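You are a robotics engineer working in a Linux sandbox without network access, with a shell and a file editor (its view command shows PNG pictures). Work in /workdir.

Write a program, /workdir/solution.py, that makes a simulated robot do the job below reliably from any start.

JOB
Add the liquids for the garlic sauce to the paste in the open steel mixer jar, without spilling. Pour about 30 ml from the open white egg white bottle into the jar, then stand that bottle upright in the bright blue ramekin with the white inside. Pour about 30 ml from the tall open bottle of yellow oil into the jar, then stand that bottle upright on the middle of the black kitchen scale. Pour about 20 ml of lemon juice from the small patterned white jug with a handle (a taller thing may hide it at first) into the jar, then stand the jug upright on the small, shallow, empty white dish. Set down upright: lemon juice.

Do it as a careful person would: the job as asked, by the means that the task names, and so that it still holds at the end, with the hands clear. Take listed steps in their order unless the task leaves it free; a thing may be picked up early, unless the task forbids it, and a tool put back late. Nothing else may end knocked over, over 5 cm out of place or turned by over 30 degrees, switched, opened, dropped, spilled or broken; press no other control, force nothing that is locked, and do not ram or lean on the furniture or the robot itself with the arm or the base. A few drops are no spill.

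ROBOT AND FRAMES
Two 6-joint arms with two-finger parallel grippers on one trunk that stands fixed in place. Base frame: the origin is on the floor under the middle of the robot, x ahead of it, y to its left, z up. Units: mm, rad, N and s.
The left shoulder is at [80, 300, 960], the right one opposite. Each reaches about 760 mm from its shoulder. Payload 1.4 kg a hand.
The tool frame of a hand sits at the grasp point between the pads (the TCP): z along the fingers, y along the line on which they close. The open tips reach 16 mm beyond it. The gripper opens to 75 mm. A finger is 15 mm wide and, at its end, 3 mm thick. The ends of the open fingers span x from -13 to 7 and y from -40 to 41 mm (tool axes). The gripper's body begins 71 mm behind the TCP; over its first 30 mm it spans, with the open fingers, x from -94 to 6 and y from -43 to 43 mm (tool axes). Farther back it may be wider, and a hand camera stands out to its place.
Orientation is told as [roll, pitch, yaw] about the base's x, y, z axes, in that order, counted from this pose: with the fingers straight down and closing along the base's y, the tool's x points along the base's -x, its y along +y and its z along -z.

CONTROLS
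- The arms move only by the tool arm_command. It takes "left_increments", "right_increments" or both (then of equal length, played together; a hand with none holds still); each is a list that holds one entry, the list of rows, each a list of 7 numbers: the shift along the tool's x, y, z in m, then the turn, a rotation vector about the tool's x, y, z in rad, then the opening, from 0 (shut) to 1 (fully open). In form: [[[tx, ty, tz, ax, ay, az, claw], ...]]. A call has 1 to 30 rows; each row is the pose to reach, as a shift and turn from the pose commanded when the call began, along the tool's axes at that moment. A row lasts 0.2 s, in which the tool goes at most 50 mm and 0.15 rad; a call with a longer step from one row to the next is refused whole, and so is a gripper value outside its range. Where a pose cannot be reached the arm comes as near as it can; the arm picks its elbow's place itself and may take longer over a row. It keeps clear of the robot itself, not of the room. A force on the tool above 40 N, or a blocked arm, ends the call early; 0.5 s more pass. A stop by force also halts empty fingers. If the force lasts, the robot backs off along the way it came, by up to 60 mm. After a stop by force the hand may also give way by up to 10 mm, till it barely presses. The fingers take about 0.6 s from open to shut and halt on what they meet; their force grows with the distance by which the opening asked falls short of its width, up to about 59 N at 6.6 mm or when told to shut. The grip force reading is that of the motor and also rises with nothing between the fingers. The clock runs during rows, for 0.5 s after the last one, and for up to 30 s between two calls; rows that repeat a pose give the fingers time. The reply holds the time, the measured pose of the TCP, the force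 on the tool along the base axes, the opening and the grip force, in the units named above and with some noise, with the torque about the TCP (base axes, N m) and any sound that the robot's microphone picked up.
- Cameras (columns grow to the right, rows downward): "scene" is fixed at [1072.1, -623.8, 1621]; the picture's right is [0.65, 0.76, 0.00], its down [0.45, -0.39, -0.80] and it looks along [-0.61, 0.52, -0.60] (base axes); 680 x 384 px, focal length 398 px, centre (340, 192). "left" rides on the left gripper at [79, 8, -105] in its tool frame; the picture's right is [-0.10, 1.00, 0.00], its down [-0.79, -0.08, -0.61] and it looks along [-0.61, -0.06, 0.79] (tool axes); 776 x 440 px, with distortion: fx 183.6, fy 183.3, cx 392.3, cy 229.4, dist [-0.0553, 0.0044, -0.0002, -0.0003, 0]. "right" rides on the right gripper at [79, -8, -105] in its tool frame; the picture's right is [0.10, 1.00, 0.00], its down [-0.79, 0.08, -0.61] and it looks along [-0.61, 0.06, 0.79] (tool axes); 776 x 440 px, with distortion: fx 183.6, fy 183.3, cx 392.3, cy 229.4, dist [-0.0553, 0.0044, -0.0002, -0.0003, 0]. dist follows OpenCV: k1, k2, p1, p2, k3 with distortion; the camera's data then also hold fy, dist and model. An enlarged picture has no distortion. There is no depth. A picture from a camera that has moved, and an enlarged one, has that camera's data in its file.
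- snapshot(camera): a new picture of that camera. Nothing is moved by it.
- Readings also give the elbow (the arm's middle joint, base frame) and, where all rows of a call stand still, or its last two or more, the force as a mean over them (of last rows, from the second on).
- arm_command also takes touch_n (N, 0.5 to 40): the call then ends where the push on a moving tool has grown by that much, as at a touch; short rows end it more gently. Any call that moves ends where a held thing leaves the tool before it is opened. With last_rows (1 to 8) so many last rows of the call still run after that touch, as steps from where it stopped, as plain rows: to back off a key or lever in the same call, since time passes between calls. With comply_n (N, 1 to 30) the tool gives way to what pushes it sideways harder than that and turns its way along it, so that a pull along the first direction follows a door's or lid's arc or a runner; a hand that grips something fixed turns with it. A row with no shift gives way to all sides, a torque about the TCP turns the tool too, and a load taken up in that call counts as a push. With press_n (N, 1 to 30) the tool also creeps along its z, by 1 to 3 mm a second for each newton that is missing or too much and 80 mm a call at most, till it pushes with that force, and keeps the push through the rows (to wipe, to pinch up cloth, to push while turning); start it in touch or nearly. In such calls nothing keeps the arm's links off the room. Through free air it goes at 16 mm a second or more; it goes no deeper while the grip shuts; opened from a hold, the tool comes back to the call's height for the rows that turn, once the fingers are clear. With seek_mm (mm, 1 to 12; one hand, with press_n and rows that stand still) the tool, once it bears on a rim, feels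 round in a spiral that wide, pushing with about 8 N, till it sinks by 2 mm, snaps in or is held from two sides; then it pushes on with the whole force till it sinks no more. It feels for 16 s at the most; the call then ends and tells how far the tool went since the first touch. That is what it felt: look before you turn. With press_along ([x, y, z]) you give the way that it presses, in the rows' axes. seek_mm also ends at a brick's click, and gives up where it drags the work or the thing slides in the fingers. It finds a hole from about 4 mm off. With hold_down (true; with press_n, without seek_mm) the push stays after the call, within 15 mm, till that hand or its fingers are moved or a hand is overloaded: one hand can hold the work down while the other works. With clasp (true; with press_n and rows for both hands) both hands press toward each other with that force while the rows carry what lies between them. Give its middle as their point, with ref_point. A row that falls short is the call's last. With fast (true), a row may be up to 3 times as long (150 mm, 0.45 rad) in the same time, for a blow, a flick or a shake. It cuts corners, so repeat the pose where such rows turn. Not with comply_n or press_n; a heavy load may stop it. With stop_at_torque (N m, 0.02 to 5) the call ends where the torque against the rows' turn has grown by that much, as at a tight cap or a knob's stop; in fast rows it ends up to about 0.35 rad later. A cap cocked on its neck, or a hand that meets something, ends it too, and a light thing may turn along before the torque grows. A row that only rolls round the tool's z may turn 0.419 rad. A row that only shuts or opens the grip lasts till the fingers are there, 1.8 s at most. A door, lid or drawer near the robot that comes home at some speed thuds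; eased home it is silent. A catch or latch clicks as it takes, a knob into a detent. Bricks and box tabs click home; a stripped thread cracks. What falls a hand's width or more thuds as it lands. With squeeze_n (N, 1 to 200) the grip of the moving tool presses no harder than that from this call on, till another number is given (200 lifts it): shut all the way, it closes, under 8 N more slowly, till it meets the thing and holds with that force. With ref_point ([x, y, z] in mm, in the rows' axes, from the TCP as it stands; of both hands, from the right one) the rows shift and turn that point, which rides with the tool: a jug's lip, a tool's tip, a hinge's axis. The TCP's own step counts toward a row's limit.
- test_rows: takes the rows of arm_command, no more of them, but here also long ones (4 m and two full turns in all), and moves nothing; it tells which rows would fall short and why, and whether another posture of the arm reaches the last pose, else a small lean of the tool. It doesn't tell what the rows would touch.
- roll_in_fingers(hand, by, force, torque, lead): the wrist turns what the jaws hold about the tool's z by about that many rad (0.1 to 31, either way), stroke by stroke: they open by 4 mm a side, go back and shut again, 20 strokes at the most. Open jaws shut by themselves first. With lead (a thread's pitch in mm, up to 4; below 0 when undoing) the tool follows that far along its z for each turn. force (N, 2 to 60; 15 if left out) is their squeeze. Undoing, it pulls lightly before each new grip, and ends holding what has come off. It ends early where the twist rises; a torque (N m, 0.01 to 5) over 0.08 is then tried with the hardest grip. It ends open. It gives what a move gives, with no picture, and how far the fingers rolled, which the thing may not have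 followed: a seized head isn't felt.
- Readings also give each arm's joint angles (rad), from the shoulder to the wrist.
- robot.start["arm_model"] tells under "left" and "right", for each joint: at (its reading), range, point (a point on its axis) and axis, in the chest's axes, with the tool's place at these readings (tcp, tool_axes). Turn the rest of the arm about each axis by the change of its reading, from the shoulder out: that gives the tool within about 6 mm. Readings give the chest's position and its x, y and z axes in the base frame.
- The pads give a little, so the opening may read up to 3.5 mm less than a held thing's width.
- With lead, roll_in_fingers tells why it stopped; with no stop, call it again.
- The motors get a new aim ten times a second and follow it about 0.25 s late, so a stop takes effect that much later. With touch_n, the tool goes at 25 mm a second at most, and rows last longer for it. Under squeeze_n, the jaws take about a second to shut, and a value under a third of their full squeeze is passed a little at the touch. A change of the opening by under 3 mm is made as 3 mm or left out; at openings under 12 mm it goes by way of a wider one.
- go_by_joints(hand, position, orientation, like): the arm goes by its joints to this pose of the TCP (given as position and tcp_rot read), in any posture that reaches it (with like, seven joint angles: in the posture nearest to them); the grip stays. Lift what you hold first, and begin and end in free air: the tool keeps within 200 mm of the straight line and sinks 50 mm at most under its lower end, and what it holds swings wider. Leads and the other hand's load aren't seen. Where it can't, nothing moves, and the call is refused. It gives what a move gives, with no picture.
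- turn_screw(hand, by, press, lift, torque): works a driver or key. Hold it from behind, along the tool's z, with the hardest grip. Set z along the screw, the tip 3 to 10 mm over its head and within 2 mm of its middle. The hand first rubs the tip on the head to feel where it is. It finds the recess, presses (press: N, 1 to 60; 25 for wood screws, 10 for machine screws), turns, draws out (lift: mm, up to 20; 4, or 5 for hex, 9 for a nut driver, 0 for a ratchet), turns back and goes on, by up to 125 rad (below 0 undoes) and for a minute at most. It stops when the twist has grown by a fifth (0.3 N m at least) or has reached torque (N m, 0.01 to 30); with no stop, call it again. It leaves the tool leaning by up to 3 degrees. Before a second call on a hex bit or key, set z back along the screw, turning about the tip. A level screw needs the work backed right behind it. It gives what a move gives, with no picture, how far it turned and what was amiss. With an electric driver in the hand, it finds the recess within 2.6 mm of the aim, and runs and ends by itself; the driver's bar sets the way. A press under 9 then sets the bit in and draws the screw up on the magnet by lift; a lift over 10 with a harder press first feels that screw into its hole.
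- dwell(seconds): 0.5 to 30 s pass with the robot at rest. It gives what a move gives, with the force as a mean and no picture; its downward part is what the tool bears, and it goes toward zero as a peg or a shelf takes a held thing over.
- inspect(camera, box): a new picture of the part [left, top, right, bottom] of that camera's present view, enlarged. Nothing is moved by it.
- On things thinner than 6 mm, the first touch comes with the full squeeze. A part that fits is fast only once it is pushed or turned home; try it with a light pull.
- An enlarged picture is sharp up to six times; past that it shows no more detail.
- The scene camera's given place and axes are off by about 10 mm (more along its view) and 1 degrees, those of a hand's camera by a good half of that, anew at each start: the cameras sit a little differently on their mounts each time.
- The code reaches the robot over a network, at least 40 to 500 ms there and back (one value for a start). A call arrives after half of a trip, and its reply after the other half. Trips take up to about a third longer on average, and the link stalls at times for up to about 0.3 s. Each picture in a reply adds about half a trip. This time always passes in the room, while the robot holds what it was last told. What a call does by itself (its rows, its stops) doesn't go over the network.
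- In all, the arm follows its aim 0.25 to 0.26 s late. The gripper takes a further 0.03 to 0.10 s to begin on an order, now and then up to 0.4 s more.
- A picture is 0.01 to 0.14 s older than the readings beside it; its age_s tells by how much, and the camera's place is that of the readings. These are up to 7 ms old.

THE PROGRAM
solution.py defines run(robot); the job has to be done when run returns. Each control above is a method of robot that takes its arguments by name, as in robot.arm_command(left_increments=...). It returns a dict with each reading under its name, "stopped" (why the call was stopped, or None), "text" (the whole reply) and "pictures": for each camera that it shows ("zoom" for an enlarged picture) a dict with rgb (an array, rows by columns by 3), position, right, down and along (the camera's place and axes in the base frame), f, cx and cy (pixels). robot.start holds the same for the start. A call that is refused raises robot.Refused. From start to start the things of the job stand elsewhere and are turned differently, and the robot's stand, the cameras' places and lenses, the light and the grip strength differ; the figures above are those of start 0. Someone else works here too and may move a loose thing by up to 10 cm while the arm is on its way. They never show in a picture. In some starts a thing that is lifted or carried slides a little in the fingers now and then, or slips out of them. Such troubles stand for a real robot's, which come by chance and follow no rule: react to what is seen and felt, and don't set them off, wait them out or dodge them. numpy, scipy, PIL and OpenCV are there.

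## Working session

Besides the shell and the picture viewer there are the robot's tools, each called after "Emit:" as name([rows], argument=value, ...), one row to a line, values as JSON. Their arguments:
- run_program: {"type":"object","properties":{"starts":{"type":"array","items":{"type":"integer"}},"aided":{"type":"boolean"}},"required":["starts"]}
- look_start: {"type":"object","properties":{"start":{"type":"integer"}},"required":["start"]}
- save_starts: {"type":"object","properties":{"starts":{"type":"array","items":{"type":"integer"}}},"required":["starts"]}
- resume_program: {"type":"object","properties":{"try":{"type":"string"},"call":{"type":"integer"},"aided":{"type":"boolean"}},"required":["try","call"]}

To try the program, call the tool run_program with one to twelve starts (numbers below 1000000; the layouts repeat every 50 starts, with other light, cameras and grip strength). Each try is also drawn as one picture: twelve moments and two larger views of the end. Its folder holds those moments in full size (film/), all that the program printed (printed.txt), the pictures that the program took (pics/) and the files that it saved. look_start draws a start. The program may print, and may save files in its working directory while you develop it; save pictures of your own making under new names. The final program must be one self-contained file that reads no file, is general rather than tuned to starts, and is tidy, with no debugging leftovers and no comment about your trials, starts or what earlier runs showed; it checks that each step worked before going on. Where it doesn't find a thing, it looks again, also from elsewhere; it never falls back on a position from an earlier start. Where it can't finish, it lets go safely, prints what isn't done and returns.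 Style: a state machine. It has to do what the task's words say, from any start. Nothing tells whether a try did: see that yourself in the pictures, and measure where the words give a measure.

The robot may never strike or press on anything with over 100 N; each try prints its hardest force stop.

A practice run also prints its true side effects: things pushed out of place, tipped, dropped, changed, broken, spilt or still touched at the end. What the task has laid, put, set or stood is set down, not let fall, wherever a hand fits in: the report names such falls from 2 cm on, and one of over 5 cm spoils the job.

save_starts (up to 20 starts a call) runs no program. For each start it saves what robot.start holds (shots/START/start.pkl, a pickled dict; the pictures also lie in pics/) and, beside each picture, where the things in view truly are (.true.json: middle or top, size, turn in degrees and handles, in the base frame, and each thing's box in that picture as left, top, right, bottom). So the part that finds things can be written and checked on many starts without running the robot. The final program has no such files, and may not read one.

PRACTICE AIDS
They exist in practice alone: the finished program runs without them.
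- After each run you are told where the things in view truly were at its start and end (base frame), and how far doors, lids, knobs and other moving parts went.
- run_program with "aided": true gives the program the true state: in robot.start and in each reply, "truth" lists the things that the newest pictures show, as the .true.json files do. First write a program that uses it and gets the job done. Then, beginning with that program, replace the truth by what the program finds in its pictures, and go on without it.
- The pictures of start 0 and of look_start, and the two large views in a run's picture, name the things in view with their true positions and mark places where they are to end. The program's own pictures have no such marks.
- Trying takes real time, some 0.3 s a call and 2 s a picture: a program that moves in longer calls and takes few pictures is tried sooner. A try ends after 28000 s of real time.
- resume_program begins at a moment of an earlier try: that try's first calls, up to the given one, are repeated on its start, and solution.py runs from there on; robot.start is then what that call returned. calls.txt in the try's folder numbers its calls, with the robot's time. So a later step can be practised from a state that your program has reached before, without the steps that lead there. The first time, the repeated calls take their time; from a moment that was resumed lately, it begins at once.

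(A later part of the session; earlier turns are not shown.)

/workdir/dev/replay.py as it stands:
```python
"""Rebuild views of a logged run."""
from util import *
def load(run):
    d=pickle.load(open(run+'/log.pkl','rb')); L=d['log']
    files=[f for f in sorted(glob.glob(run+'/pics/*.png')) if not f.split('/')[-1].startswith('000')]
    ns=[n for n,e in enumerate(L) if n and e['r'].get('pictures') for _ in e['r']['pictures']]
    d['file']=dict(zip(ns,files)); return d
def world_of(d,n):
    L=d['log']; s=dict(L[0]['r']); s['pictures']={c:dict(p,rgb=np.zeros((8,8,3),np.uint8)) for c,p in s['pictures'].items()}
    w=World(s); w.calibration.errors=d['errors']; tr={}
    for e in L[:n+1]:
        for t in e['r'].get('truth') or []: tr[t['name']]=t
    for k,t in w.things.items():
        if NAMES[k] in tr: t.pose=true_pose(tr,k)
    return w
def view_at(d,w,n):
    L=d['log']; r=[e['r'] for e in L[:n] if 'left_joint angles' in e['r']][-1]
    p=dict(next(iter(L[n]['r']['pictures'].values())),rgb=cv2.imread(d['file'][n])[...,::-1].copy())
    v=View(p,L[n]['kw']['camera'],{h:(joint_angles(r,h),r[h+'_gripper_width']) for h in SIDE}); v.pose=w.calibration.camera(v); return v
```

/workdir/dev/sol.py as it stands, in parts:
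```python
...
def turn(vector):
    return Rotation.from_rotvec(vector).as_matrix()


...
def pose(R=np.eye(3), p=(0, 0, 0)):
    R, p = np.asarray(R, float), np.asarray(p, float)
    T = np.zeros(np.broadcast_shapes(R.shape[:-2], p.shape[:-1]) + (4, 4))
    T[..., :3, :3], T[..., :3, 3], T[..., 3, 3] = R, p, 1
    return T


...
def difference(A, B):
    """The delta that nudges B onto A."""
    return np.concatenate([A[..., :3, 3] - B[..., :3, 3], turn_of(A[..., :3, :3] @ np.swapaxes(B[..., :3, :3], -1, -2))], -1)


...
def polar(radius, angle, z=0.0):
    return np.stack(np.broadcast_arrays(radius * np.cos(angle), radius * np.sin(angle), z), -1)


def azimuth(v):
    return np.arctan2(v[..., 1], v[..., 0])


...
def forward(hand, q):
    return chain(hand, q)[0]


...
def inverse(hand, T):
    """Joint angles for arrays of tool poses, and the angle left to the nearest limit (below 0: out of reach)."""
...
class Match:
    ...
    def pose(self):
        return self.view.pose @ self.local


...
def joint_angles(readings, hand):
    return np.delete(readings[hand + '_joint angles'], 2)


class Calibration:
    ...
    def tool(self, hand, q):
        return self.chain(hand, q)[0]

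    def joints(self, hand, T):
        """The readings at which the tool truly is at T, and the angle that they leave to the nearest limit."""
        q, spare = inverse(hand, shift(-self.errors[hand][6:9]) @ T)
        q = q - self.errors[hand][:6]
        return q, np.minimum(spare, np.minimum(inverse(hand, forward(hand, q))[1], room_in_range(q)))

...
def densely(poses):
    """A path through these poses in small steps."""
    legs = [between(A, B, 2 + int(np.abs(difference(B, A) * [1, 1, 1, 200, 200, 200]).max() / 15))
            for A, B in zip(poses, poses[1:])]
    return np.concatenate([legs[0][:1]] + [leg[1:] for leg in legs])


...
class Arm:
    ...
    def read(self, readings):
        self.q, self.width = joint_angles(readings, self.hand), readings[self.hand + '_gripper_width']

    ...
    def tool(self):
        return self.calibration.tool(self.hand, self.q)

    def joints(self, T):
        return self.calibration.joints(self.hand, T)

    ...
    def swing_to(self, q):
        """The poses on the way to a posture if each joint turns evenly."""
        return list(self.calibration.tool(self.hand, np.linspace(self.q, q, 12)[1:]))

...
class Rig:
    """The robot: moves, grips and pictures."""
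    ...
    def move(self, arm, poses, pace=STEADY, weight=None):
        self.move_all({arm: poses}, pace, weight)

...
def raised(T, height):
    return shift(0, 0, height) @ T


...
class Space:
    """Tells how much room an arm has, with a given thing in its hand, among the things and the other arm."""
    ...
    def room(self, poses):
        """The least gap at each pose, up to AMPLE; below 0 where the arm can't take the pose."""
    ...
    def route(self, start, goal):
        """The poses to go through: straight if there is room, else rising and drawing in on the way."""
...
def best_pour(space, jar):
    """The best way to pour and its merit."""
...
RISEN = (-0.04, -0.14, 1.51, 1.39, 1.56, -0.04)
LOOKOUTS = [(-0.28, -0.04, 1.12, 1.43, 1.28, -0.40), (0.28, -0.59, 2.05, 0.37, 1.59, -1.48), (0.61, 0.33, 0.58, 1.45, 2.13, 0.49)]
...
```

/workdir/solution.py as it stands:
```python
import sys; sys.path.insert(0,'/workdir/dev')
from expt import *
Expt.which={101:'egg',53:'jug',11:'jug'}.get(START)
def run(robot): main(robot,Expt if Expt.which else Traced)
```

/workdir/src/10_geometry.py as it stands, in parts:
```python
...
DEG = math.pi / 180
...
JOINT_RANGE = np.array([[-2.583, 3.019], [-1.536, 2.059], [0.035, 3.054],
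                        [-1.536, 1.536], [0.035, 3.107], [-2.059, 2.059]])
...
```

```bash
cd /workdir; grep -v "^ *[0-9]*    t " runs/023_start11/notes.txt | sed -n '18,150p' | cut -c1-150
```

```text
 30 STATE reach_in 59.50
 31 sight oil 0.65 1.00 [-2.9 -0.5 -0.2 -0.1  0.2  0. ]
 33 sight oil 0.63 1.00 [-0.1 -1.6  0.4 -0.4  0.1 -0. ]
 35 sight oil 0.59 0.81 [-1.5 -0.1 -0.5 -0.3  0.2  0. ]
 35 STATE close 64.30
 36 closed 59.50
 37 sight oil 0.60 0.71 [-0.2  0.   0.4 -0.4  0.1  0. ]
 37 first 0.60 0.71 [ 0.  -0.3 -0.  -0.5  0.2  0. ]
 37 STATE lift 66.40
 39 held 0.62 0.62 0.72 [-0.3  0.4 -0.   0.2  0.1  0. ] 2.21 59.50
 39 STATE choose 69.50
 39 STATE carry_to_goal 69.50
 44 stays jar 1.02 [0.72 0.61 0.59 0.54 0.53] [0.26 0.86 0.82 0.79 0.77]
 44 stays scale 0.80 [0.74 0.78 0.73] [0.50 0.50 0.71]
 45 held 0.63 0.62 0.72 [-0.3  0.4 -0.   0.2  0.1  0. ] 2.21 59.50
 45 placing 35.00
 47 sight dish 0.00 0.00 [0. 0. 0. 0. 0. 0.]
 50 stays dish 0.87 [0.81 0.62] [1.00 1.00]
 51 STATE set_down 77.50
 52 held 0.64 0.64 0.71 [-0.3  0.2  0.   0.2  0.1 -0. ] 2.22 59.50
 52 sight dish 0.87 0.25 [ 1.8  0.   1.3 -0.3 -0.2 -0. ]
 55 stays dish 0.68 [0.72 0.62] [0.85 0.91]
 57 over [-1.1 -0.7  5.  -0.3  0.2 -0.3]
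 59 down [ 0.2  2.7  4.6  0.6 -0.9  0.3] [-0.2  0.6  0.3  0.2  0.1 -0.2]
 59 STATE release 84.70
 62 sight oil 0.57 0.99 [1.4 3.6 4.4 0.4 0.  0. ]
 62 sight dish 0.49 0.81 [ 4.4  1.4  1.9  0.4 -0.1  0. ]
 62 seated [-2.9  2.2  2.5] 0.40
 62 STATE choose 88.20
 62 STATE approach 88.20
 68 stays jar 0.98 [0.72 0.61 0.59 0.55 0.53] [0.26 0.86 0.82 0.79 0.45]
 68 stays scale 1.54 [0.80 0.83 0.58 0.78] [0.60 0.91 0.77 1.00]
 68 stays jug 0.57 [0.67 0.71 0.34 0.52] [0.26 0.54 0.36 1.00]
 68 grip 15.50 right 2.13 65 23
 70 sight jug 0.60 1.00 [-4.1 -0.6 -0.7  0.1 -0.2  0.3]
 72 sight jug 0.60 1.00 [ 0.3 -0.5  0.8  0.1 -0.  -1.3]
 73 STATE reach_in 99.70
 74 sight jug 0.48 1.00 [-0.9 -1.7  1.8  0.2 -0.  -0.7]
 77 sight jug 0.50 1.00 [ 0.7 -2.2  1.3  0.3  0.   3.2]
 79 sight jug 0.46 0.92 [-5.  10.5 -0.1  0.  -0.6  5.2]
 82 STATE close 111.10
 83 closed 49.60
 84 sight jug 0.58 0.85 [ 2.3  1.6  1.3 -0.2  0.3  1.1]
 84 first 0.59 0.85 [-1.   0.1 -0.1 -0.6  1.7 -0. ]
 84 STATE lift 112.80
85    STOPPED stopped in row 9 (right hand): the held thing left the tool; the commanded pose is now the measured one
lift: stopped in row 9 (right hand): the held thing left the tool; the commanded pose is now the measured one
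 85 STATE recover 116.40
 92 stays jar 1.05 [0.72 0.62 0.60 0.56 0.58] [0.26 0.86 0.82 0.79 0.67]
 92 stays scale 0.86 [0.78 0.83 0.52 0.65] [0.51 0.57 0.70 0.32]
 92 stays jug 0.56 [0.68 0.70 0.41 0.54] [0.27 0.42 0.36 1.00]
 92 STATE choose 120.20
 92 STATE approach 120.20
 98 stays jar 1.02 [0.72 0.62 0.59 0.56 0.54] [0.26 0.86 0.82 0.79 0.52]
 98 stays scale 1.57 [0.79 0.82 0.60 0.81] [0.60 0.91 0.77 1.00]
 98 stays jug 0.60 [0.70 0.67 0.41 0.50] [0.33 0.55 0.38 1.00]
 98 grip 22.48 right 2.75 64 28
100 sight jug 0.64 1.00 [-6.2 -3.6 -1.5 -0.2 -0.2 -2.4]
102 sight jug 0.64 1.00 [-0.8 -1.8  2.6 -0.3 -0.2  1.3]
103 STATE reach_in 134.60
104 sight jug 0.58 1.00 [-4.   0.7  1.  -0.  -0.4 -1.2]
106 sight jug 0.51 1.00 [ 1.1 -5.1 -0.1 -0.1 -0.2  0.1]
108 sight jug 0.54 0.96 [-1.4  4.3  2.3 -0.3 -0.3  0.8]
110 STATE close 143.30
111 closed 49.00
112 sight jug 0.56 0.90 [ 0.7  0.7  0.9 -0.   0.1  3. ]
112 first 0.56 0.90 [-0.3  0.5  0.  -0.2  0.7  0.2]
112 STATE lift 145.10
114 held 0.50 0.57 0.95 [ 0.7 -0.2 -0.5 -0.5 -6.2 -0. ] 3.76 49.00
114 STATE choose 147.70
114 STATE carry_to_goal 147.70
119 stays jar 1.07 [0.72 0.62 0.60 0.54 0.74] [0.26 0.86 0.82 0.79 0.46]
119 stays scale 0.97 [0.75 0.82 0.58] [0.60 0.82 0.77]
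120 held 0.50 0.56 0.95 [ 0.8 -0.2 -0.5 -0.5 -6.1  0. ] 3.76 49.00
120 placing 35.00
122 sight scale 0.00 0.00 [ 0. -0.  0.  0.  0.  0.]
125 stays scale 0.75 [0.86 0.61] [0.86 0.77]
127 sight scale 0.99 0.36 [-1.3 -4.1  1.  -0.2  0.  -0.3]
128 STATE set_down 157.70
129 held 0.49 0.54 0.93 [-1.3 -0.2 -0.8 -0.  -0.8 -0. ] 4.11 49.00
129 sight scale 0.98 0.42 [-0.7 -0.8  0.4 -0.4 -0.1 -0.2]
133 over [ 0.8  0.8  6.3  0.1 -0.   0. ]
135 down [-0.2  0.9  0.9 -0.5  0.3  0.4] [-0.1  0.3  0.7 -1.2 -0.   0.6]
135 STATE release 166.10
136    REACH right hand out of reach, approached as f row 1 (row 1: the arm can't take that pose from this posture; short by 0.0 mm and 0.07 rad
release: a pose was out of reach
136 STATE recover 168.00
143 stays jar 1.07 [0.72 0.62 0.59 0.57 0.68] [0.26 0.86 0.82 0.79 0.46]
143 stays scale 1.33 [0.82 0.81 0.61 0.71] [0.57 0.72 0.75 0.92]
143 stays jug 0.44 [0.65 0.54] [0.77 0.82]
143 STATE choose 171.30
143 STATE approach 171.30
149 stays jar 1.00 [0.72 0.62 0.59 0.56 0.51] [0.26 0.86 0.82 0.79 0.49]
149 stays scale 1.49 [0.80 0.83 0.62 0.79] [0.60 0.84 0.75 0.92]
149 stays jug 0.50 [0.68 0.57] [0.78 0.80]
149 grip 23.00 right -6.11 64 28
151 sight jug 0.64 0.83 [ 3.3  2.6  0.3 -0.  -0.3 -3. ]
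153 sight jug 0.69 0.74 [-0.4 -0.4 -1.1 -0.1 -0.4 -0.5]
154 STATE reach_in 184.20
155 sight jug 0.65 0.79 [-2.3 -0.9  2.  -0.7 -0.2 -1.3]
157 sight jug 0.63 0.78 [-0.6 -1.  -0.5 -0.6 -0.2  0.1]
159 sight jug 0.53 0.82 [-1.6 -1.1  1.9 -0.4 -0.1  0. ]
161 STATE close 192.20
162 closed 49.30
163 sight jug 0.61 0.69 [-0.4 -0.7 -0.9  0.2 -0.1  1.3]
163 first 0.58 0.66 [-0.2  0.6  0.1  0.5 -0.   7.9]
163 STATE lift 193.90
165 held 0.54 0.57 0.87 [ 0.   0.4 -0.2  0.6 -1.8  0. ] 0.10 49.30
165 STATE choose 197.00
165 STATE carry_to_goal 197.00
170 stays jar 1.02 [0.72 0.62 0.59 0.55 0.60] [0.26 0.86 0.82 0.79 0.55]
170 stays scale 1.42 [0.82 0.87 0.64 0.99] [0.60 0.82 0.77 0.47]
171 held 0.55 0.57 0.88 [ 0.3  0.3 -0.2  0.4 -2.   0. ] 0.10 49.30
171 placing 35.00
172 STATE set_down 201.00
173 held 0.52 0.52 0.87 [-0.1 -0.1 -0.2 -0.4 -0.3  0. ] 0.10 49.30
173 sight scale 0.92 0.48 [-0.7  3.8 -1.3 -0.3  0.   0.3]
178 over [-0.8 -0.5  5.6  0.1  0.2 -0.1]
180 down [ 6.2  0.2  2.2 -0.4 -5.3  0.1] [-0.1  0.5 -3.8  8.7  0.1 -0. ]
180 STATE release 210.60
183 sight jug 0.61 0.79 [8.9 1.  1.8 0.9 2.9 0.2]
183 sight scale 0.70 0.93 [-1.6 -1.8  1.1 -0.2 -0.  -0.8]
183 seated [10.5  3.1  0.7] 3.01
186 STATE choose 216.60
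186 STATE approach 216.60
192 stays jar 1.00 [0.72 0.62 0.59 0.56 0.52] [0.26 0.86 0.82 0.79 0.46]
192 stays scale 1.47 [0.79 0.83 0.60 0.80] [0.60 0.79 0.76 0.92]
192 stays jug 0.40 [0.62 0.53] [0.81 0.66]
192 grip -11.25 right 54.49 67 20
194 sight jug 0.67 0.61 [ 4.4 -1.9 -0.2  0.  -0.  -0.6]
196 sight jug 0.65 0.67 [ 5.9  2.6 -1.1  0.4 -0.9  0. ]
197 STATE reach_in 231.20
198 sight jug 0.72 0.78 [-7.3 -5.9  1.  -0.1 -0.2  5.9]
```

```bash
cd /workdir; sed -n 60,160p src/10_geometry.py; cd dev; python3 - <<'E'
from replay import *
d=load('../runs/023_start11'); L=d['log']
for n in list(range(78,88))+list(range(108,115))+list(range(126,138))+list(range(159,182)):
    r=L[n]['r']
    if 'right_joint angles' in r:
        rows=L[n]['kw'].get('right_increments')
        print(n,len(rows[0]) if rows else 0,np.array(rows[0][-1][:6])*[1000,1000,1000,57.3,57.3,57.3] if rows else '',joint_angles(r,'right')/DEG,r['right_position'],r['right_ft_force'],r['right_gripper_width'])
print(JOINT_RANGE/DEG, d['errors']['right'][:6]/DEG)
E
```

```text
    """T shifted by delta[:3] and turned about its origin by delta[3:], both in base axes."""
    return pose(turn(delta[..., 3:]) @ T[..., :3, :3], T[..., :3, 3] + delta[..., :3])


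def difference(A, B):
    """The delta that nudges B onto A."""
    return np.concatenate([A[..., :3, 3] - B[..., :3, 3], turn_of(A[..., :3, :3] @ np.swapaxes(B[..., :3, :3], -1, -2))], -1)


def between(A, B, count=12):
    return nudged(A, np.linspace(0, 1, count)[:, None] * difference(B, A))


def polar(radius, angle, z=0.0):
    return np.stack(np.broadcast_arrays(radius * np.cos(angle), radius * np.sin(angle), z), -1)


def azimuth(v):
    return np.arctan2(v[..., 1], v[..., 0])


def wrap(angle):
    return (angle + math.pi) % (2 * math.pi) - math.pi


def lean(T):
    """The angle between a frame's z and the vertical."""
    return math.acos(np.clip(T[2, 2], -1, 1))


def heading(bearing, dip, roll=0.0):
    """Tool axes with the fingers pointing along a bearing, dipped below level, and the camera underneath."""
    return rot(Z, bearing) @ rot(Y, math.pi / 2 + np.asarray(dip)) @ rot(Z, roll)


def along(line, step):
    """Evenly spaced points on a polyline, and its direction at each."""
    line = np.asarray(line, float)
    run = np.r_[0, np.cumsum(np.linalg.norm(np.diff(line, axis=0), axis=1))]
    count = max(1, round(run[-1] / step))
    at = (np.arange(count) + 0.5) * run[-1] / count
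    points = np.stack([np.interp(at, run, column) for column in line.T], -1)
    return points, unit(np.diff(line, axis=0))[np.searchsorted(run, at) - 1]


# ---------------------------------------------------------------- arm kinematics

SIDE = {'left': 1.0, 'right': -1.0}
UPPER_ARM, FOREARM, FOREARM_BEND, WRIST = 264.0, 252.2, 0.2402, 74.0
STRAIGHTEST = math.cos(0.23)
WRIST_TO_TCP = np.array([44.0, 0.0, 166.4])
JOINT_RANGE = np.array([[-2.583, 3.019], [-1.536, 2.059], [0.035, 3.054],
                        [-1.536, 1.536], [0.035, 3.107], [-2.059, 2.059]])


def arm_base(hand):
    return np.array([60.0, 300.0 * SIDE[hand], 960.0])


def chain(hand, q):
    """Tool poses and the places of shoulder, elbow, forearm end and wrist for arrays of joint angles."""
    q, side = np.asarray(q, float), SIDE[hand]
    bearing = -side * q[..., 0]
    pitch = q[..., 1] + q[..., 2] + q[..., 3]
    links = [arm_base(hand) + polar(20.0, bearing)]
    for length, angle in (UPPER_ARM, q[..., 1]), (FOREARM, q[..., 1] + q[..., 2] - FOREARM_BEND), (WRIST, pitch):
        links.append(links[-1] + length * polar(np.sin(angle), bearing, np.cos(angle)))
    R = rot(Z, bearing) @ rot(Y, pitch) @ rot(X, side * (math.pi / 2 - q[..., 4])) @ rot(Z, -side * q[..., 5])
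    return pose(R, links[-1] + R @ WRIST_TO_TCP), np.stack(links, -2)


def forward(hand, q):
    return chain(hand, q)[0]


def room_in_range(q):
    return np.minimum(q - JOINT_RANGE[:, 0], JOINT_RANGE[:, 1] - q).min(-1)


def inverse(hand, T):
    """Joint angles for arrays of tool poses, and the angle left to the nearest limit (below 0: out of reach)."""
    side, R = SIDE[hand], T[..., :3, :3]
    wrist = T[..., :3, 3] - R @ WRIST_TO_TCP - arm_base(hand)
    bearing = azimuth(wrist)
    M = rot(Z, -bearing) @ R
    pitch = (np.arctan2(M[..., 0, 2], M[..., 2, 2]) + 0.8) % (2 * math.pi) - 0.8
    out = np.hypot(wrist[..., 0], wrist[..., 1]) - 20 - WRIST * np.sin(pitch)
    up = wrist[..., 2] - WRIST * np.cos(pitch)
    stretch = (out ** 2 + up ** 2 - UPPER_ARM ** 2 - FOREARM ** 2) / (2 * UPPER_ARM * FOREARM)
    bend = np.arccos(np.clip(stretch, -1, STRAIGHTEST))
    shoulder = np.arctan2(out, up) - np.arctan2(FOREARM * np.sin(bend), UPPER_ARM + FOREARM * np.cos(bend))
    elbow = bend + FOREARM_BEND
    q = np.stack([-side * bearing, shoulder, elbow, pitch - shoulder - elbow,
                  math.pi / 2 + side * np.arcsin(np.clip(M[..., 1, 2], -1, 1)),
                  -side * np.arctan2(M[..., 1, 0], M[..., 1, 1])], -1)
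    off_singular = np.minimum(bend - 0.25 - 4 * np.maximum(stretch - STRAIGHTEST, 0), np.hypot(wrist[..., 0], wrist[..., 1]) / 300 - 0.25)
    return q, np.minimum(room_in_range(q), off_singular)


78 14 [ 9.05  4.58 56.2  -0.06  0.8  -0.13] [ 9.63 43.77 72.02 -4.7  97.69  2.29] [710.7, -210.5, 971.4] [7.4, 0.4, 1.1] 74.9
80 3 [-13.81   9.81  -1.95  -0.06  -0.99   0.28] [10.49 43.6  70.19 -3.78 98.89  2.41] [712.7, -203.4, 983.4] [5.2, 0.1, -0.9] 74.9
81 3 [ 8.42  5.2   3.3  -1.18  0.26  0.03] [10.71 43.72 70.42 -4.58 98.61  2.52] [713.6, -199.6, 984.4] [6.8, 2.0, 1.5] 74.9
82 1 [ 2.54 -3.08 -0.36  0.39  0.95 -0.07] [10.71 43.72 70.59 -3.9  98.49  2.41] [711.7, -199.9, 980.4] [-1.0, 0.1, -1.2] 74.9
83 4 [0. 0. 0. 0. 0. 0.] [10.71 43.72 70.59 -3.9  98.49  2.69] [711.7, -199.8, 980.6] [-1.9, -0.5, 0.0] 49.6
85 9 [-52.92  -0.79 -29.43  -0.06  -3.41   0.77] [10.71 39.02 69.79 -0.4  98.49  2.92] [702.9, -201.5, 1025.9] [-2.6, -0.8, -1.3] 0.0
86 4 [0. 0. 0. 0. 0. 0.] [10.71 39.02 69.61  0.   98.49  2.92] [702.5, -201.8, 1026.2] [-4.5, -1.3, -2.1] 74.9
87 6 [ 14.95  -0.89 -67.6    0.26   3.39  -0.23] [11.69 25.1  87.72  0.17 99.18  3.09] [636.3, -205.4, 1025.8] [7.8, 0.2, 0.4] 74.9
109 3 [-17.36   3.49  -8.36   0.02  -0.78   0.42] [10.08 42.63 68.7   4.18 97.17  2.58] [698.9, -205.6, 978.3] [5.9, 0.8, -1.4] 74.9
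110 1 [-5.4  -0.14 -0.06  0.08 -1.2   0.04] [10.08 42.51 68.58  3.72 97.17  2.58] [700.5, -205.5, 981.7] [7.3, -0.1, -0.2] 74.9
111 4 [0. 0. 0. 0. 0. 0.] [10.2  42.51 68.7   3.61 97.69  2.58] [700.5, -205.4, 981.8] [8.0, 1.2, 0.1] 49.0
113 8 [-47.85  -1.77 -28.82   0.36  -2.63   0.38] [10.31 39.02 66.41  9.51 98.09  2.58] [689.8, -207.5, 1018.0] [-1.0, -1.4, -4.8] 49.0
126 6 [ 28.81 -81.98 -53.61   4.71   0.49   0.97] [-0.69 17.82 86.8  10.31 93.68  0.11] [612.0, -318.0, 1067.0] [6.0, -0.4, 0.6] 49.0
128 5 [ 50.15 -29.78   2.14   1.67   0.4    0.48] [ -4.41  14.78 100.5   -0.8   92.02  -0.92] [592.8, -347.3, 1024.9] [3.3, 0.4, 0.0] 49.0
130 5 [23.68 -3.34  8.91 -0.15  0.21  0.59] [ -5.1   14.9  104.79  -5.9   91.27  -0.69] [590.4, -351.6, 1009.0] [-0.1, 1.7, 0.7] 49.0
131 1 [ 0.57  0.83  6.46 -0.1   0.12 -0.46] [ -4.98  16.5  104.62  -6.3   91.21  -1.2 ] [592.9, -351.4, 997.4] [-4.6, 0.9, -2.4] 49.0
132 1 [-3.46 -1.64 -3.28  0.43  0.2   1.04] [ -5.1   16.39 104.39  -5.9   91.27  -0.52] [592.7, -351.5, 998.3] [-7.1, 1.8, -4.6] 49.0
133 1 [-3.56  0.41 -0.9  -0.11 -0.32 -0.94] [ -4.98  16.39 103.88  -5.61  91.27  -0.69] [593.6, -351.4, 1001.1] [-2.1, 0.7, -3.5] 49.0
134 3 [14.29 -1.54  3.98  0.15  0.54 -0.09] [ -5.21  16.39 104.79  -6.88  91.21  -0.97] [593.5, -353.3, 998.4] [0.9, 1.6, 0.5] 49.0
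135 6 [38.01  3.73  1.02 -0.22  6.71 -0.71] [ -4.93  16.62 104.68  -6.42  91.27  -1.38] [592.9, -351.0, 995.6] [-0.2, -0.1, 3.6] 49.0
136 4 [0. 0. 0. 0. 0. 0.] [ -4.98  16.5  104.62  -6.42  91.21  -1.32] [592.9, -351.7, 997.1] [0.2, 0.9, -0.1] 74.9
137 4 [0. 0. 0. 0. 0. 0.] [ -4.98  16.5  104.62  -6.42  91.21  -1.32] [592.9, -351.7, 997.1] [1.0, -0.6, 0.1] 74.9
160 1 [-0.54 -4.81 -8.01  1.15  0.48 -0.34] [ -5.1   16.1  105.08  -6.19  91.79  -0.57] [590.4, -353.1, 996.4] [7.6, -0.9, -1.5] 74.9
161 1 [-6.48  2.12  1.42 -0.24 -0.65  0.59] [ -5.1   16.1  104.79  -5.79  91.9   -0.4 ] [590.5, -353.1, 997.3] [2.8, 0.6, -0.6] 74.9
162 4 [0. 0. 0. 0. 0. 0.] [ -5.1   16.1  104.62  -5.5   92.02  -0.4 ] [590.6, -353.4, 997.9] [1.2, 0.5, -0.2] 49.3
164 10 [-63.82  -1.95 -33.67   0.15  -3.3    0.13] [-5.1  12.38 97.29  5.39 92.19 -0.4 ] [583.8, -353.2, 1049.7] [2.7, -0.1, -3.0] 49.3
172 3 [25.36  9.28 22.06 -1.52  0.68 -0.47] [-4.58 14.38 99.01  0.92 91.79 -0.29] [593.2, -348.4, 1034.9] [-4.8, 0.5, -1.0] 49.3
174 6 [32.17 -0.88 14.73  1.16  0.92  0.22] [ -4.41  16.79 103.19  -4.93  92.48  -0.17] [595.0, -349.0, 1000.7] [-0.5, -0.5, 0.1] 49.3
175 1 [-2.4   1.47 -5.63 -0.48 -0.39 -0.12] [ -4.53  16.67 103.88  -5.61  92.3   -0.29] [594.3, -348.3, 998.6] [6.4, -0.2, 0.0] 49.3
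176 1 [ 3.58  0.49 -3.79  0.25  1.12  0.1 ] [ -4.3   16.27 104.11  -4.98  92.42  -0.17] [591.9, -347.2, 998.8] [6.9, -0.1, 0.2] 49.3
177 1 [-7.76 -1.37 -1.41  0.02 -0.83 -0.01] [ -4.3   16.1  104.11  -4.58  92.42  -0.29] [591.1, -347.6, 998.8] [-0.3, -0.2, -3.4] 49.3
178 1 [-7.14 -1.09  0.47  0.02 -1.35  0.3 ] [ -4.41  15.99 103.99  -4.58  92.42  -0.11] [590.6, -348.0, 1000.2] [1.3, 0.2, -4.2] 49.3
179 3 [16.    2.46  6.05 -0.35  1.16 -0.47] [ -4.41  16.1  104.62  -5.79  92.07  -0.11] [592.1, -347.0, 999.1] [-0.5, -0.8, 0.5] 49.3
180 7 [47.14 -1.34  5.68  0.39  3.25 -0.31] [ -4.3   16.21 109.09 -15.41  92.3   -0.17] [596.9, -347.5, 997.6] [2.9, -0.1, 5.8] 49.3
181 4 [0. 0. 0. 0. 0. 0.] [ -4.41  16.39 109.72 -13.18  92.3   -0.17] [589.8, -347.1, 983.2] [-0.3, 0.1, 3.3] 74.9
[[-147.99  172.98]
 [ -88.01  117.97]
 [   2.01  174.98]
 [ -88.01   88.01]
 [   2.01  178.02]
 [-117.97  117.97]] [-1.15  0.28  0.75  2.12 -1.85  0.37]
```

```bash
cd /workdir/dev; cat > t_cmd.py <<'E'
from replay import *
import sys
d=load('../runs/'+sys.argv[1]); L=d['log']; h=sys.argv[2]; a,b=map(int,sys.argv[3:5])
C=forward(h,joint_angles(L[0]['r'],h))
for n,e in enumerate(L):
    rows=e['kw'].get(h+'_increments')
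    if rows:
        r=np.array(rows[0][-1]); C=C@pose(turn(r[3:6]),r[:3]*1000); q=joint_angles(e['r'],h)
        if a<=n<=b: print(n,len(rows[0]),(inverse(h,C)[0]-q)/DEG,difference(C,forward(h,q))[:3],e['r'][h+'_gripper_width'],e['r']['stopped'] and 'STOP',[k[:30] for k in e['r'] if 'reach' in k])
        if e['r']['stopped']: C=forward(h,q)
E
python3 t_cmd.py 023_start11 right 80 186; grep -n "^ *13[5-7]" ../runs/023_start11/calls.txt | cut -c1-300; python3 - <<'E'
from replay import *
d=load('../runs/023_start11'); L=d['log']
print({k:v for k,v in L[136]['r'].items() if 'reach' in k})
E
```

```text
80 3 [ 0.23 -0.76 -0.2   0.02  0.35  0.29] [-0.22  1.92 10.02] 74.9 None []
81 3 [ 0.17 -0.2   0.28 -0.35 -0.4   0.29] [-0.54  3.32  1.16] 74.9 None []
82 1 [-0.04 -0.11 -0.33  0.27 -0.15  0.41] [0.37 0.32 2.78] 74.9 None []
83 4 [-0.04 -0.11 -0.33  0.27 -0.15  0.12] [0.38 0.1  2.79] 49.6 None []
85 9 [ 0.08 -1.16 -0.58  0.14  0.08  0.19] [-0.55  0.68 16.94] 0.0 STOP []
86 4 [-0.   -0.    0.17 -0.4   0.   -0.  ] [0.4  0.08 0.1 ] 74.9 None []
87 6 [ 0.3  -1.05  0.81 -0.83  0.57  0.58] [-2.13  1.41  6.98] 74.9 None []
93 12 [-0.2  -0.75  0.49 -0.16 -0.39 -0.34] [-2.57  0.47  1.86] 74.9 None []
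99 7 [ 0.19  0.34  1.2  -1.26  0.42  0.43] [ 2.5   0.6  -7.63] 74.9 None []
101 5 [ 0.26  0.67  0.62 -0.81  0.22  0.52] [ 1.53  2.38 -8.26] 74.9 None []
103 5 [ 0.29  0.76  0.72 -1.17  0.55  0.37] [ 0.88  1.81 -8.86] 74.9 None []
105 5 [-0.19  0.82 -0.14 -1.03 -0.01 -0.29] [ 3.85 -1.51 -3.58] 74.9 None []
107 14 [ 0.21 -0.98  0.81 -0.77  0.31  0.07] [-1.09  1.39  7.12] 74.9 None []
109 3 [ 0.22 -1.05 -0.21 -0.16  0.45  0.28] [ 0.26  1.49 13.76] 74.9 None []
110 1 [ 0.23 -1.14  0.08 -0.88  0.6   0.16] [ 0.97  1.23 14.99] 74.9 None []
111 4 [ 0.12 -1.14 -0.03 -0.76  0.09  0.16] [ 1.12  1.45 15.42] 49.0 None []
113 8 [ 0.15 -1.98 -0.95 -1.75  0.3   0.23] [ 3.42  1.61 35.14] 49.0 None []
121 5 [-0.19 -1.88  0.52 -3.05 -0.21 -0.17] [ 2.23 -1.24 26.32] 49.0 None []
126 6 [-0.21 -1.6   0.29 -3.1  -0.04 -0.35] [ 3.15 -2.24 23.71] 49.0 None []
128 5 [-0.16 -1.04  0.18 -2.78 -0.14 -0.12] [ 4.45 -1.55 17.9 ] 49.0 None []
130 5 [-0.18  0.13 -0.05 -2.83 -0.2   0.  ] [ 6.7  -1.73  9.32] 49.0 None []
131 1 [-0.19 -0.05 -1.15 -2.45 -0.15  0.09] [ 9.7  -2.16 18.11] 49.0 None []
132 1 [-0.22 -0.52 -1.37 -1.62  0.09  0.4 ] [ 8.02 -2.8  21.17] 49.0 None []
133 1 [-0.22 -0.71 -1.19 -1.71  0.09 -0.34] [ 7.22 -3.24 21.84] 49.0 None []
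134 3 [-0.18  0.01 -0.02 -2.71  0.13 -0.2 ] [ 6.16 -2.83  9.76] 49.0 None []
135 6 [-0.01  1.37  0.97  1.08  0.42 -0.14] [ -6.17  -0.94 -23.27] 49.0 None []
136 4 [ 0.04  1.49  1.02  1.08  0.48 -0.2 ] [ -6.29  -0.6  -24.74] 74.9 None ['right hand out of reach, appro']
137 4 [ 0.04  1.49  1.02  1.08  0.48 -0.2 ] [ -6.29  -0.6  -24.74] 74.9 None []
138 5 [ 0.05  0.76 -4.89  7.86  0.08 -0.24] [-1.03  0.05  4.64] 74.9 None []
144 9 [  1.97   9.4  -15.33   9.15   2.     0.92] [12.85  1.36 14.77] 74.9 None []
150 3 [  1.74   6.66 -10.59   6.81   2.24   1.02] [11.59  2.14 10.95] 74.9 None []
152 5 [ 0.89  4.76 -7.08  6.23  1.38  0.38] [8.74 1.59 0.46] 74.9 None []
154 5 [ 0.68  2.73 -5.21  6.43  1.3   0.15] [ 4.38  1.57 -2.93] 74.9 None []
156 5 [ 0.49  2.58 -5.98  6.29  0.76 -0.04] [7.61 1.34 3.63] 74.9 None []
158 13 [ 0.01  0.85 -4.1   6.01  0.39 -0.3 ] [ 0.51 -1.35  3.12] 74.9 None []
160 1 [ 0.05  0.97 -4.58  7.06  1.14 -0.39] [-0.72 -3.14  2.35] 74.9 None []
161 1 [ 0.19  1.39 -5.51  6.81  0.91  0.06] [ 3.8  -1.18  6.48] 74.9 None []
162 4 [ 0.19  1.39 -5.33  6.52  0.79  0.06] [ 3.91 -0.85  6.14] 49.3 None []
164 10 [ 0.26  1.76 -7.61  5.3   0.81  0.05] [10.47 -0.85 25.87] 49.3 None []
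172 3 [ 0.28  2.66 -6.24  4.47  0.19 -0.28] [11.88  0.97  9.2 ] 49.3 None []
174 6 [ 0.31  1.86 -5.12  4.32  0.86 -0.04] [ 9.05 -0.22  7.66] 49.3 None []
175 1 [ 0.5   0.76 -4.96  4.99  0.61 -0.03] [ 6.26  2.45 14.12] 49.3 None []
176 1 [ 0.45  0.62 -5.    5.84  0.91  0.09] [ 3.89  1.36 12.86] 49.3 None []
177 1 [ 0.28  0.6  -5.85  5.65  0.78  0.08] [ 7.11 -0.06 20.3 ] 49.3 None []
178 1 [ 0.23  0.68 -6.05  4.65  0.64  0.06] [10.26 -0.43 24.64] 49.3 None []
179 3 [ 0.43  1.54 -4.93  4.28  0.82 -0.27] [8.53 0.82 9.24] 49.3 None []
180 7 [ 0.22  2.21 -2.34  9.32  0.93 -0.39] [-12.57   0.02 -34.51] 49.3 None []
181 4 [ 0.34  2.04 -2.97  7.09  0.93 -0.39] [ -5.12   0.53 -20.01] 74.9 None []
182 6 [ 0.46  0.21 -4.39  7.97  1.12 -0.16] [-1.71  0.49  3.97] 74.9 None []
184 6 [ 0.64  3.73 -7.89  7.26  0.89 -0.68] [ 6.54  0.15 12.99] 74.9 None []
135:135 166.1 s arm_command
136:136 168.0 s arm_command
137:137 169.5 s arm_command
{'right hand out of reach, approached as far as the arm can': "row 1 (row 1: the arm can't take that pose from this posture; short by 0.0 mm and 0.07 rad)"}
```

```bash
cd /workdir; grep -v "^ *[0-9]*    t " runs/023_start11/notes.txt | sed -n '150,200p' | cut -c1-150; grep -rn "go_by_joints" dev/*.py runs/*/solution.py | head -3
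```

```text
198 sight jug 0.72 0.78 [-7.3 -5.9  1.  -0.1 -0.2  5.9]
202 sight jug 0.65 0.81 [-0.4  1.5  1.1 -0.2 -0.2  3.5]
204 sight jug 0.51 0.84 [ 2.4  3.9  0.6 -0.2 -0.2 -2.2]
207 STATE close 241.40
208 closed 48.60
209 sight jug 0.56 0.78 [ -1.7   0.2  -0.2  -0.4  -0.4 -11.2]
209 first 0.56 0.81 [-0.1 -2.3  0.4 -3.5  0.7 -1.6]
209 STATE lift 243.20
211 held 0.50 0.59 0.99 [ 0.7  1.9 -1.3  4.8 -2.   0. ] 0.10 48.30
211 STATE choose 246.10
211 STATE carry_to_jar 246.10
216 stays jar 1.07 [0.72 0.61 0.59 0.56 0.58] [0.26 0.86 0.82 0.79 0.63]
216 stays scale 1.37 [0.79 0.86 0.62 0.96] [0.60 0.81 0.77 0.49]
216 pour -6.66 129.28 15 33 aside 85.00
carry to jar: no free way for the right hand
216 STATE recover 246.10
217 held 0.49 0.58 0.99 [ 0.7  1.9 -1.3  4.7 -1.9  0. ] 0.10 48.30
217 STATE choose 246.10
217 STATE carry_to_jar 246.10
222 stays jar 1.07 [0.72 0.61 0.59 0.56 0.57] [0.26 0.87 0.82 0.79 0.63]
222 stays scale 1.37 [0.79 0.86 0.63 0.96] [0.60 0.81 0.77 0.49]
222 pour -6.66 129.28 15 33 aside 85.00
carry to jar: no free way for the right hand
222 STATE recover 246.10
223 held 0.49 0.59 0.99 [ 0.7  1.9 -1.3  4.8 -2.   0. ] 0.10 48.30
223 STATE choose 246.10
223 STATE carry_to_jar 246.10
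228 stays jar 1.08 [0.72 0.62 0.59 0.56 0.59] [0.26 0.87 0.82 0.79 0.63]
228 stays scale 1.37 [0.79 0.86 0.62 0.97] [0.60 0.81 0.77 0.49]
228 pour -6.66 129.28 15 33 aside 85.00
carry to jar: no free way for the right hand
228 STATE recover 246.10
229 held 0.48 0.57 0.99 [ 0.7  1.8 -1.3  4.6 -2.   0. ] 0.10 48.30
229 STATE choose 246.10
229 STATE carry_to_jar 246.10
234 stays jar 1.09 [0.72 0.62 0.59 0.56 0.60] [0.26 0.86 0.82 0.79 0.63]
234 stays scale 1.37 [0.79 0.86 0.63 0.97] [0.60 0.81 0.77 0.49]
234 pour -6.66 129.28 15 33 aside 85.00
carry to jar: no free way for the right hand
234 STATE recover 246.10
235 held 0.48 0.57 0.99 [ 0.7  2.  -1.4  4.7 -1.9  0. ] 0.10 48.30
235 STATE choose 246.10
235 STATE carry_to_jar 246.10
240 stays jar 1.07 [0.72 0.61 0.59 0.55 0.57] [0.26 0.87 0.82 0.79 0.64]
240 stays scale 1.37 [0.79 0.86 0.63 0.97] [0.60 0.81 0.77 0.48]
240 pour -6.66 129.28 15 33 aside 85.00
carry to jar: no free way for the right hand
240 STATE recover 246.10
241 held 0.50 0.58 0.99 [ 0.6  1.9 -1.3  4.8 -1.8  0. ] 0.10 48.30
241 STATE choose 246.10
241 STATE carry_to_jar 246.10
```

View /workdir/runs/023_start11/film.png

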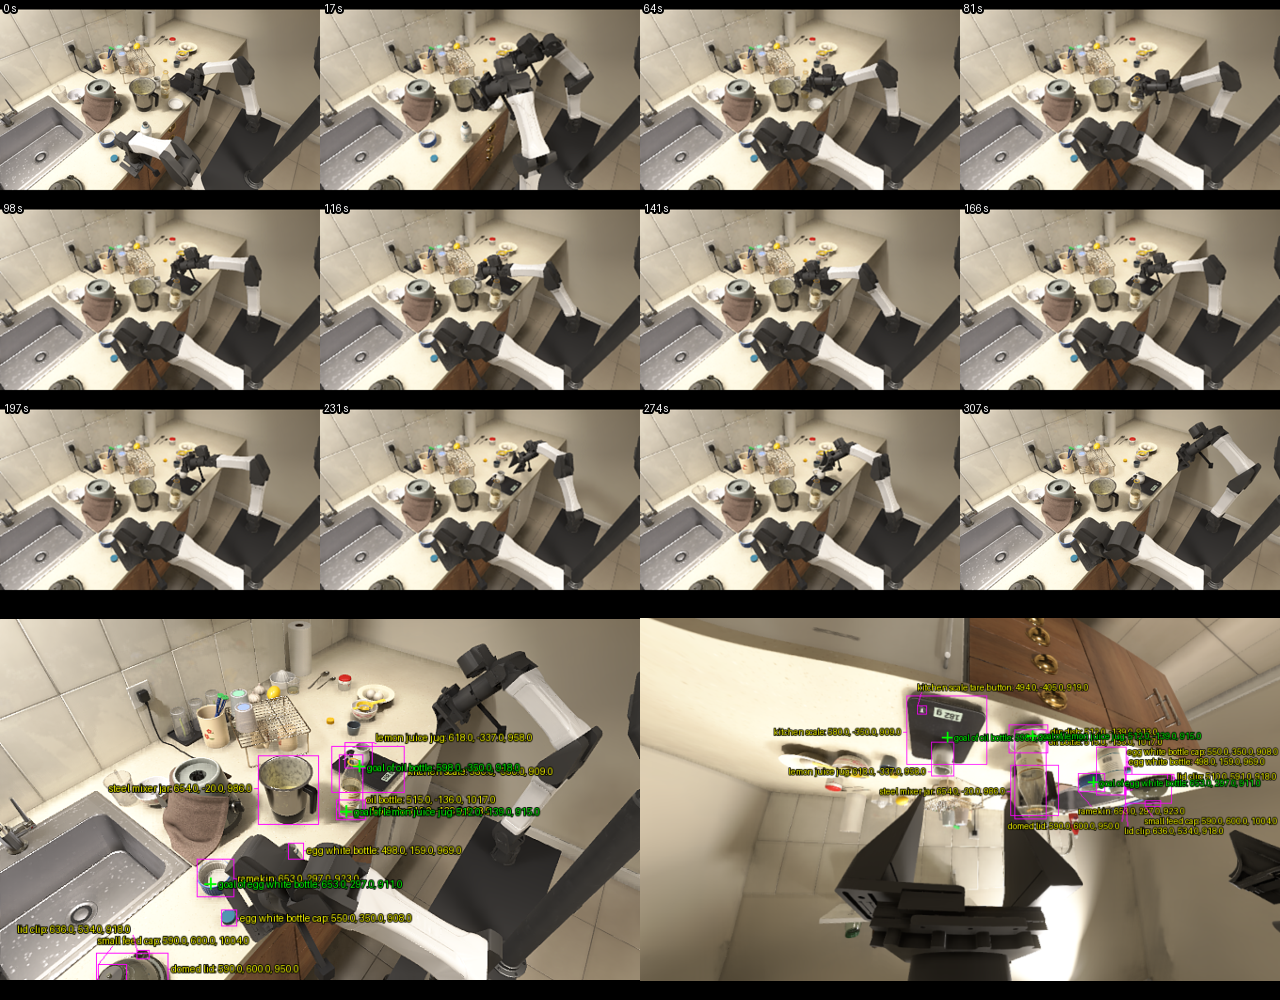

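```bash
cd /workdir/dev; cat t_plan.py; cat > /tmp/t2.py <<'E'
import sys; sys.path.insert(0,'/workdir/dev')
from replay import *
d=load('../runs/023_start11'); L=d['log']; n=216
class R: pass
w=world_of(d,n); rig=R(); rig.world=w
r=[e['r'] for e in L[:n] if 'left_joint angles' in e['r']][-1]
rig.arms={h:Arm(h,w.calibration,r) for h in SIDE}; rig.other=lambda a:[b for b in rig.arms.values() if b is not a][0]
arm=rig.arms['right']; jug=w.things['jug']
print(arm.tool[:3,3],jug.pose[:3,3],azimuth(arm.tool[:3,2])/DEG,arm.q/DEG)
for k,t in w.things.items(): print(k,t.pose[:3,3])
jug.pose=pose(jug.pose[:3,:3],arm.tool[:3,3]+polar(5,azimuth(arm.tool[:3,2]),-67))
arm.held=jug; arm.in_hand=inv(arm.tool)@jug.pose
sp=Space(rig,arm,(),jug,arm.in_hand,49); m,way=best_pour(sp,w.things['jar']); G=way.tool(0)
print(m,way.bearing/DEG,way.nearer,way.gap,G[:3,3],azimuth(G[:3,2])/DEG,arm.joints(G)[0]/DEG,sp.room(np.array([arm.tool,G])))
print(sp.route(arm.tool,G))
for rise in (1100,1200,1300):
    p=densely([arm.tool,raised(arm.tool,rise-arm.tool[2,3]),raised(G,max(0,rise-G[2,3])),G]); print(rise,sp.room(p).round())
E
python3 /tmp/t2.py
```

```text
from util import *
import sys
class Fake:
    def __init__(s,start): s.start=start
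def rig_of(n):
    s,tr=load_shot(n); g=Rig(Fake(s))
    for k,th in g.world.things.items():
        if NAMES[k] in tr: th.pose=true_pose(tr,k)
    for h,a in g.arms.items(): a.q=np.array(LOOKOUTS[0])
    o=true_pose(tr,'scale')[:3,3]-[480,-350,0]
    cyl=lambda x,y,r0,r1,h: np.vstack([circle(r0+(r1-r0)*z/h,z) for z in np.linspace(0,h,2+h//8)]+[circle(r,h) for r in np.arange(4,r1,8)])+o+[x,y,0]
    g.extra={k:cKDTree(v) for k,v in dict(mixer=cyl(750,150,105,90,196),cap=cyl(450,350,18,18,16),lid=cyl(490,600,85,50,110),salt=cyl(650,-515,30,30,42),rack=block((-134,134),(-144,144),(0,102))@rot(Z,-120*DEG).T+o+[892,-268,0]).items()}
    return g
def near(g,sp,poses,tag):
    P=densely(poses); pts=apply(P,np.vstack([sp.hand,sp.load])).reshape(-1,3)
    return ''.join(f' [{tag} {k} {d:.0f}]' for k,t in g.extra.items() for d in [t.query(pts,distance_upper_bound=40)[0].min()] if d<22)
if __name__=='__main__':
  for n in eval(sys.argv[1]):
    g=rig_of(n); T=g.world.things
    if any(t.pose is None for t in T.values()): print(n,'incomplete',[t.name for t in T.values() if t.pose is None]); continue
    line=[]
    for k,v in VESSELS.items():
        t0=time.time(); a=g.arms['left' if k=='egg' else 'right']; w=g.other(a); th=T[k]
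        m,b,h,d=best_grip(g,a,th,('pour','place')); G=grip_pose(th,b,h,d); gp,cost=pushed_handle(th,b,13); ih=inv(G)@pose(gp[:3,:3],th.pose[:3,3]); op=2*th.shape.radius_at(h)
        way=[drawn_back(G,85),G,shift(polar(7*cost,b))@G,*lift_off(a,G,T[v.goal])]; s0=Space(g,a,(th,))
        room=s0.room_along(way); r=[Space(g,a).route(a.tool,way[0])]; txt=near(g,s0,[a.tool,*(r[0] or []),*way],'grasp')
        a.q=a.joints(lift_off(a,G,T[v.goal])[1])[0]; out=azimuth(th.pose[:3,3]-arm_base(a.hand)); th.pose=a.tool@ih
        sp=Space(g,a,(),th,ih,op); pm,p=best_pour(sp,T['jar']); lm,st=best_placing(g,a,th,ih,T[v.goal])
        if p is None: line.append(k+' NO POUR'); continue
        W=watching_pose(g,w,p,[]); r.append(Space(g,w).route(w.tool,W)); txt+=near(g,Space(g,w),[w.tool,*(r[1] or [W])],'watch'); w.q=w.joints(W)[0]; sp=Space(g,a,(),th,ih,op)
        P=p.tools(np.linspace(0,v.steepest,9)); r+=[sp.route(a.tool,P[0]),sp.route(P[0],raised(st@inv(ih),70))]
        txt+=near(g,sp,[a.tool,*(r[2] or []),*P],'pour')+near(g,sp,[P[0],*(r[3] or []),st@inv(ih)],'place')
        gap=p.stream_gap(cKDTree(np.vstack(hand_parts(a.hand,op,4))))
        line.append(f"{k} sw{(b-out)/DEG:.0f} d{d} r{room:.0f} a{wrap(p.spin-azimuth(inv(ih)[:3,2]))/DEG:.0f} n{p.nearer} g{p.gap} s{gap:.0f} pm{pm:.0f} lm{lm:.0f} {watching_pose.last}"+''.join(f' NO{i}' for i,x in enumerate(r) if x is None)+txt)
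        th.pose=st; a.q=a.joints(drawn_back(st@inv(ih),70))[0]
    print(n,' | '.join(line),flush=True)
[ 606.26 -352.52 1031.77] [ 605.34 -346.44  959.  ] 54.9274175131018 [-19.02  39.42  57.58  44.98  26.81 -52.83]
egg [498. 159. 900.]
oil [ 515. -136.  908.]
jug [ 605.34 -346.44  959.  ]
jar [670. -20. 900.]
ramekin [653. 297. 900.]
dish [ 512. -139.  900.]
scale [ 580. -350.  900.]
-2.068129488615991 -65.34410125591839 26 45 [ 516.42  -71.31 1146.05] 19.65589874408162 [ 31.63   4.76  87.71  14.97 102.     3.42] [35.   23.65]
[array([[  -0.2 ,   -0.82,    0.54,  516.67],
       [  -0.28,    0.57,    0.77, -343.9 ],
       [  -0.94,   -0.  ,   -0.35, 1181.77],
       [   0.  ,    0.  ,    0.  ,    1.  ]]), array([[  -0.33,   -0.34,    0.88,  435.96],
       [  -0.12,    0.94,    0.32, -111.63],
       [  -0.94,   -0.  ,   -0.35, 1181.77],
       [   0.  ,    0.  ,    0.  ,    1.  ]]), array([[  -0.33,   -0.34,    0.88,  516.42],
       [  -0.12,    0.94,    0.32,  -71.31],
       [  -0.94,   -0.  ,   -0.35, 1146.05],
       [   0.  ,    0.  ,    0.  ,    1.  ]])]
1100 [-1. -1. -1. -1. -1. -5. -1. -1. -1. -1. -1. -1. -1. -1. -1. -1. -1. -1. -1. -1. -1. -1. -1. -1. -1. -1.]
1200 [  -1.   -1.   -1.   -1.   -1.   -8.  -34.  -61.  -89. -118. -149. -180. -213. -154. -102.  -56.  -15.   -1.   -1.   -1.   -1.   -1.   -1.   -1.   -1.   -1.   -1.   -1.
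   -1.   -1.   -1.   -1.   -1.   -1.   -1.   -1.]
1300 [  -1.   -1.   -1.   -1.   -1.  -16.  -44.  -73. -104. -135. -169. -203. -239. -276. -314. -354. -395. -438. -481. -420. -365. -317. -274. -236. -203. -174. -149. -127.
 -109.  -94.  -82.  -72.  -66.  -62.  -61.  -63.  -67.  -74.  -36.   -1.   -1.   -1.   -1.   -1.   -1.   -1.   -1.   -1.   -1.]
```

```bash
cd /workdir; cat > solution.py <<'E'
import sys; sys.path.insert(0,'/workdir/dev')
from sol import *
np.set_printoptions(precision=2,suppress=True,linewidth=200)
def run(robot):
    rig=Rig(robot); arm=rig.arms['left']; DOWN=np.diag([-1.,1,-1])
    def lack(tag): print(tag,rig.time,(inverse('left',arm.command)[0]-arm.q)/DEG,difference(arm.command,forward('left',arm.q))[:3])
    rig.move(arm,[raised(arm.tool,110),forward('left',RISEN)]); lack('risen')
    rig.move(arm,arm.swing_to(LOOKOUTS[0])); lack('lookout')
    def sync(T):
        rpy=Rotation.from_matrix(T[:3,:3]@DOWN.T).as_euler('xyz')
        r=robot.go_by_joints(hand='left',position=T[:3,3].tolist(),orientation=rpy.tolist()); print(rpy,T[:3,3],r['left_tcp_rot'],r['left_position'],r['stopped'],r['text'][:150].replace('\n',' | '))
        rig.time=r['t']; arm.read(r); arm.command=T
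    sync(arm.command); lack('same')
    rig.move(arm,[raised(arm.tool,-40)]); lack('down')
    rig.move(arm,[raised(arm.tool,40)]); lack('up')
    arm.command=raised(arm.command,30)
    rig.move(arm,[raised(arm.tool,-40)]); lack('wrong record')
    sync(forward('left',arm.q)); arm.bias=np.zeros(6); lack('synced')
    rig.move(arm,[raised(arm.tool,40)]); lack('up')
    rig.move(arm,[raised(arm.tool,-40)]); lack('down')
E
```

```text
(no output)
```

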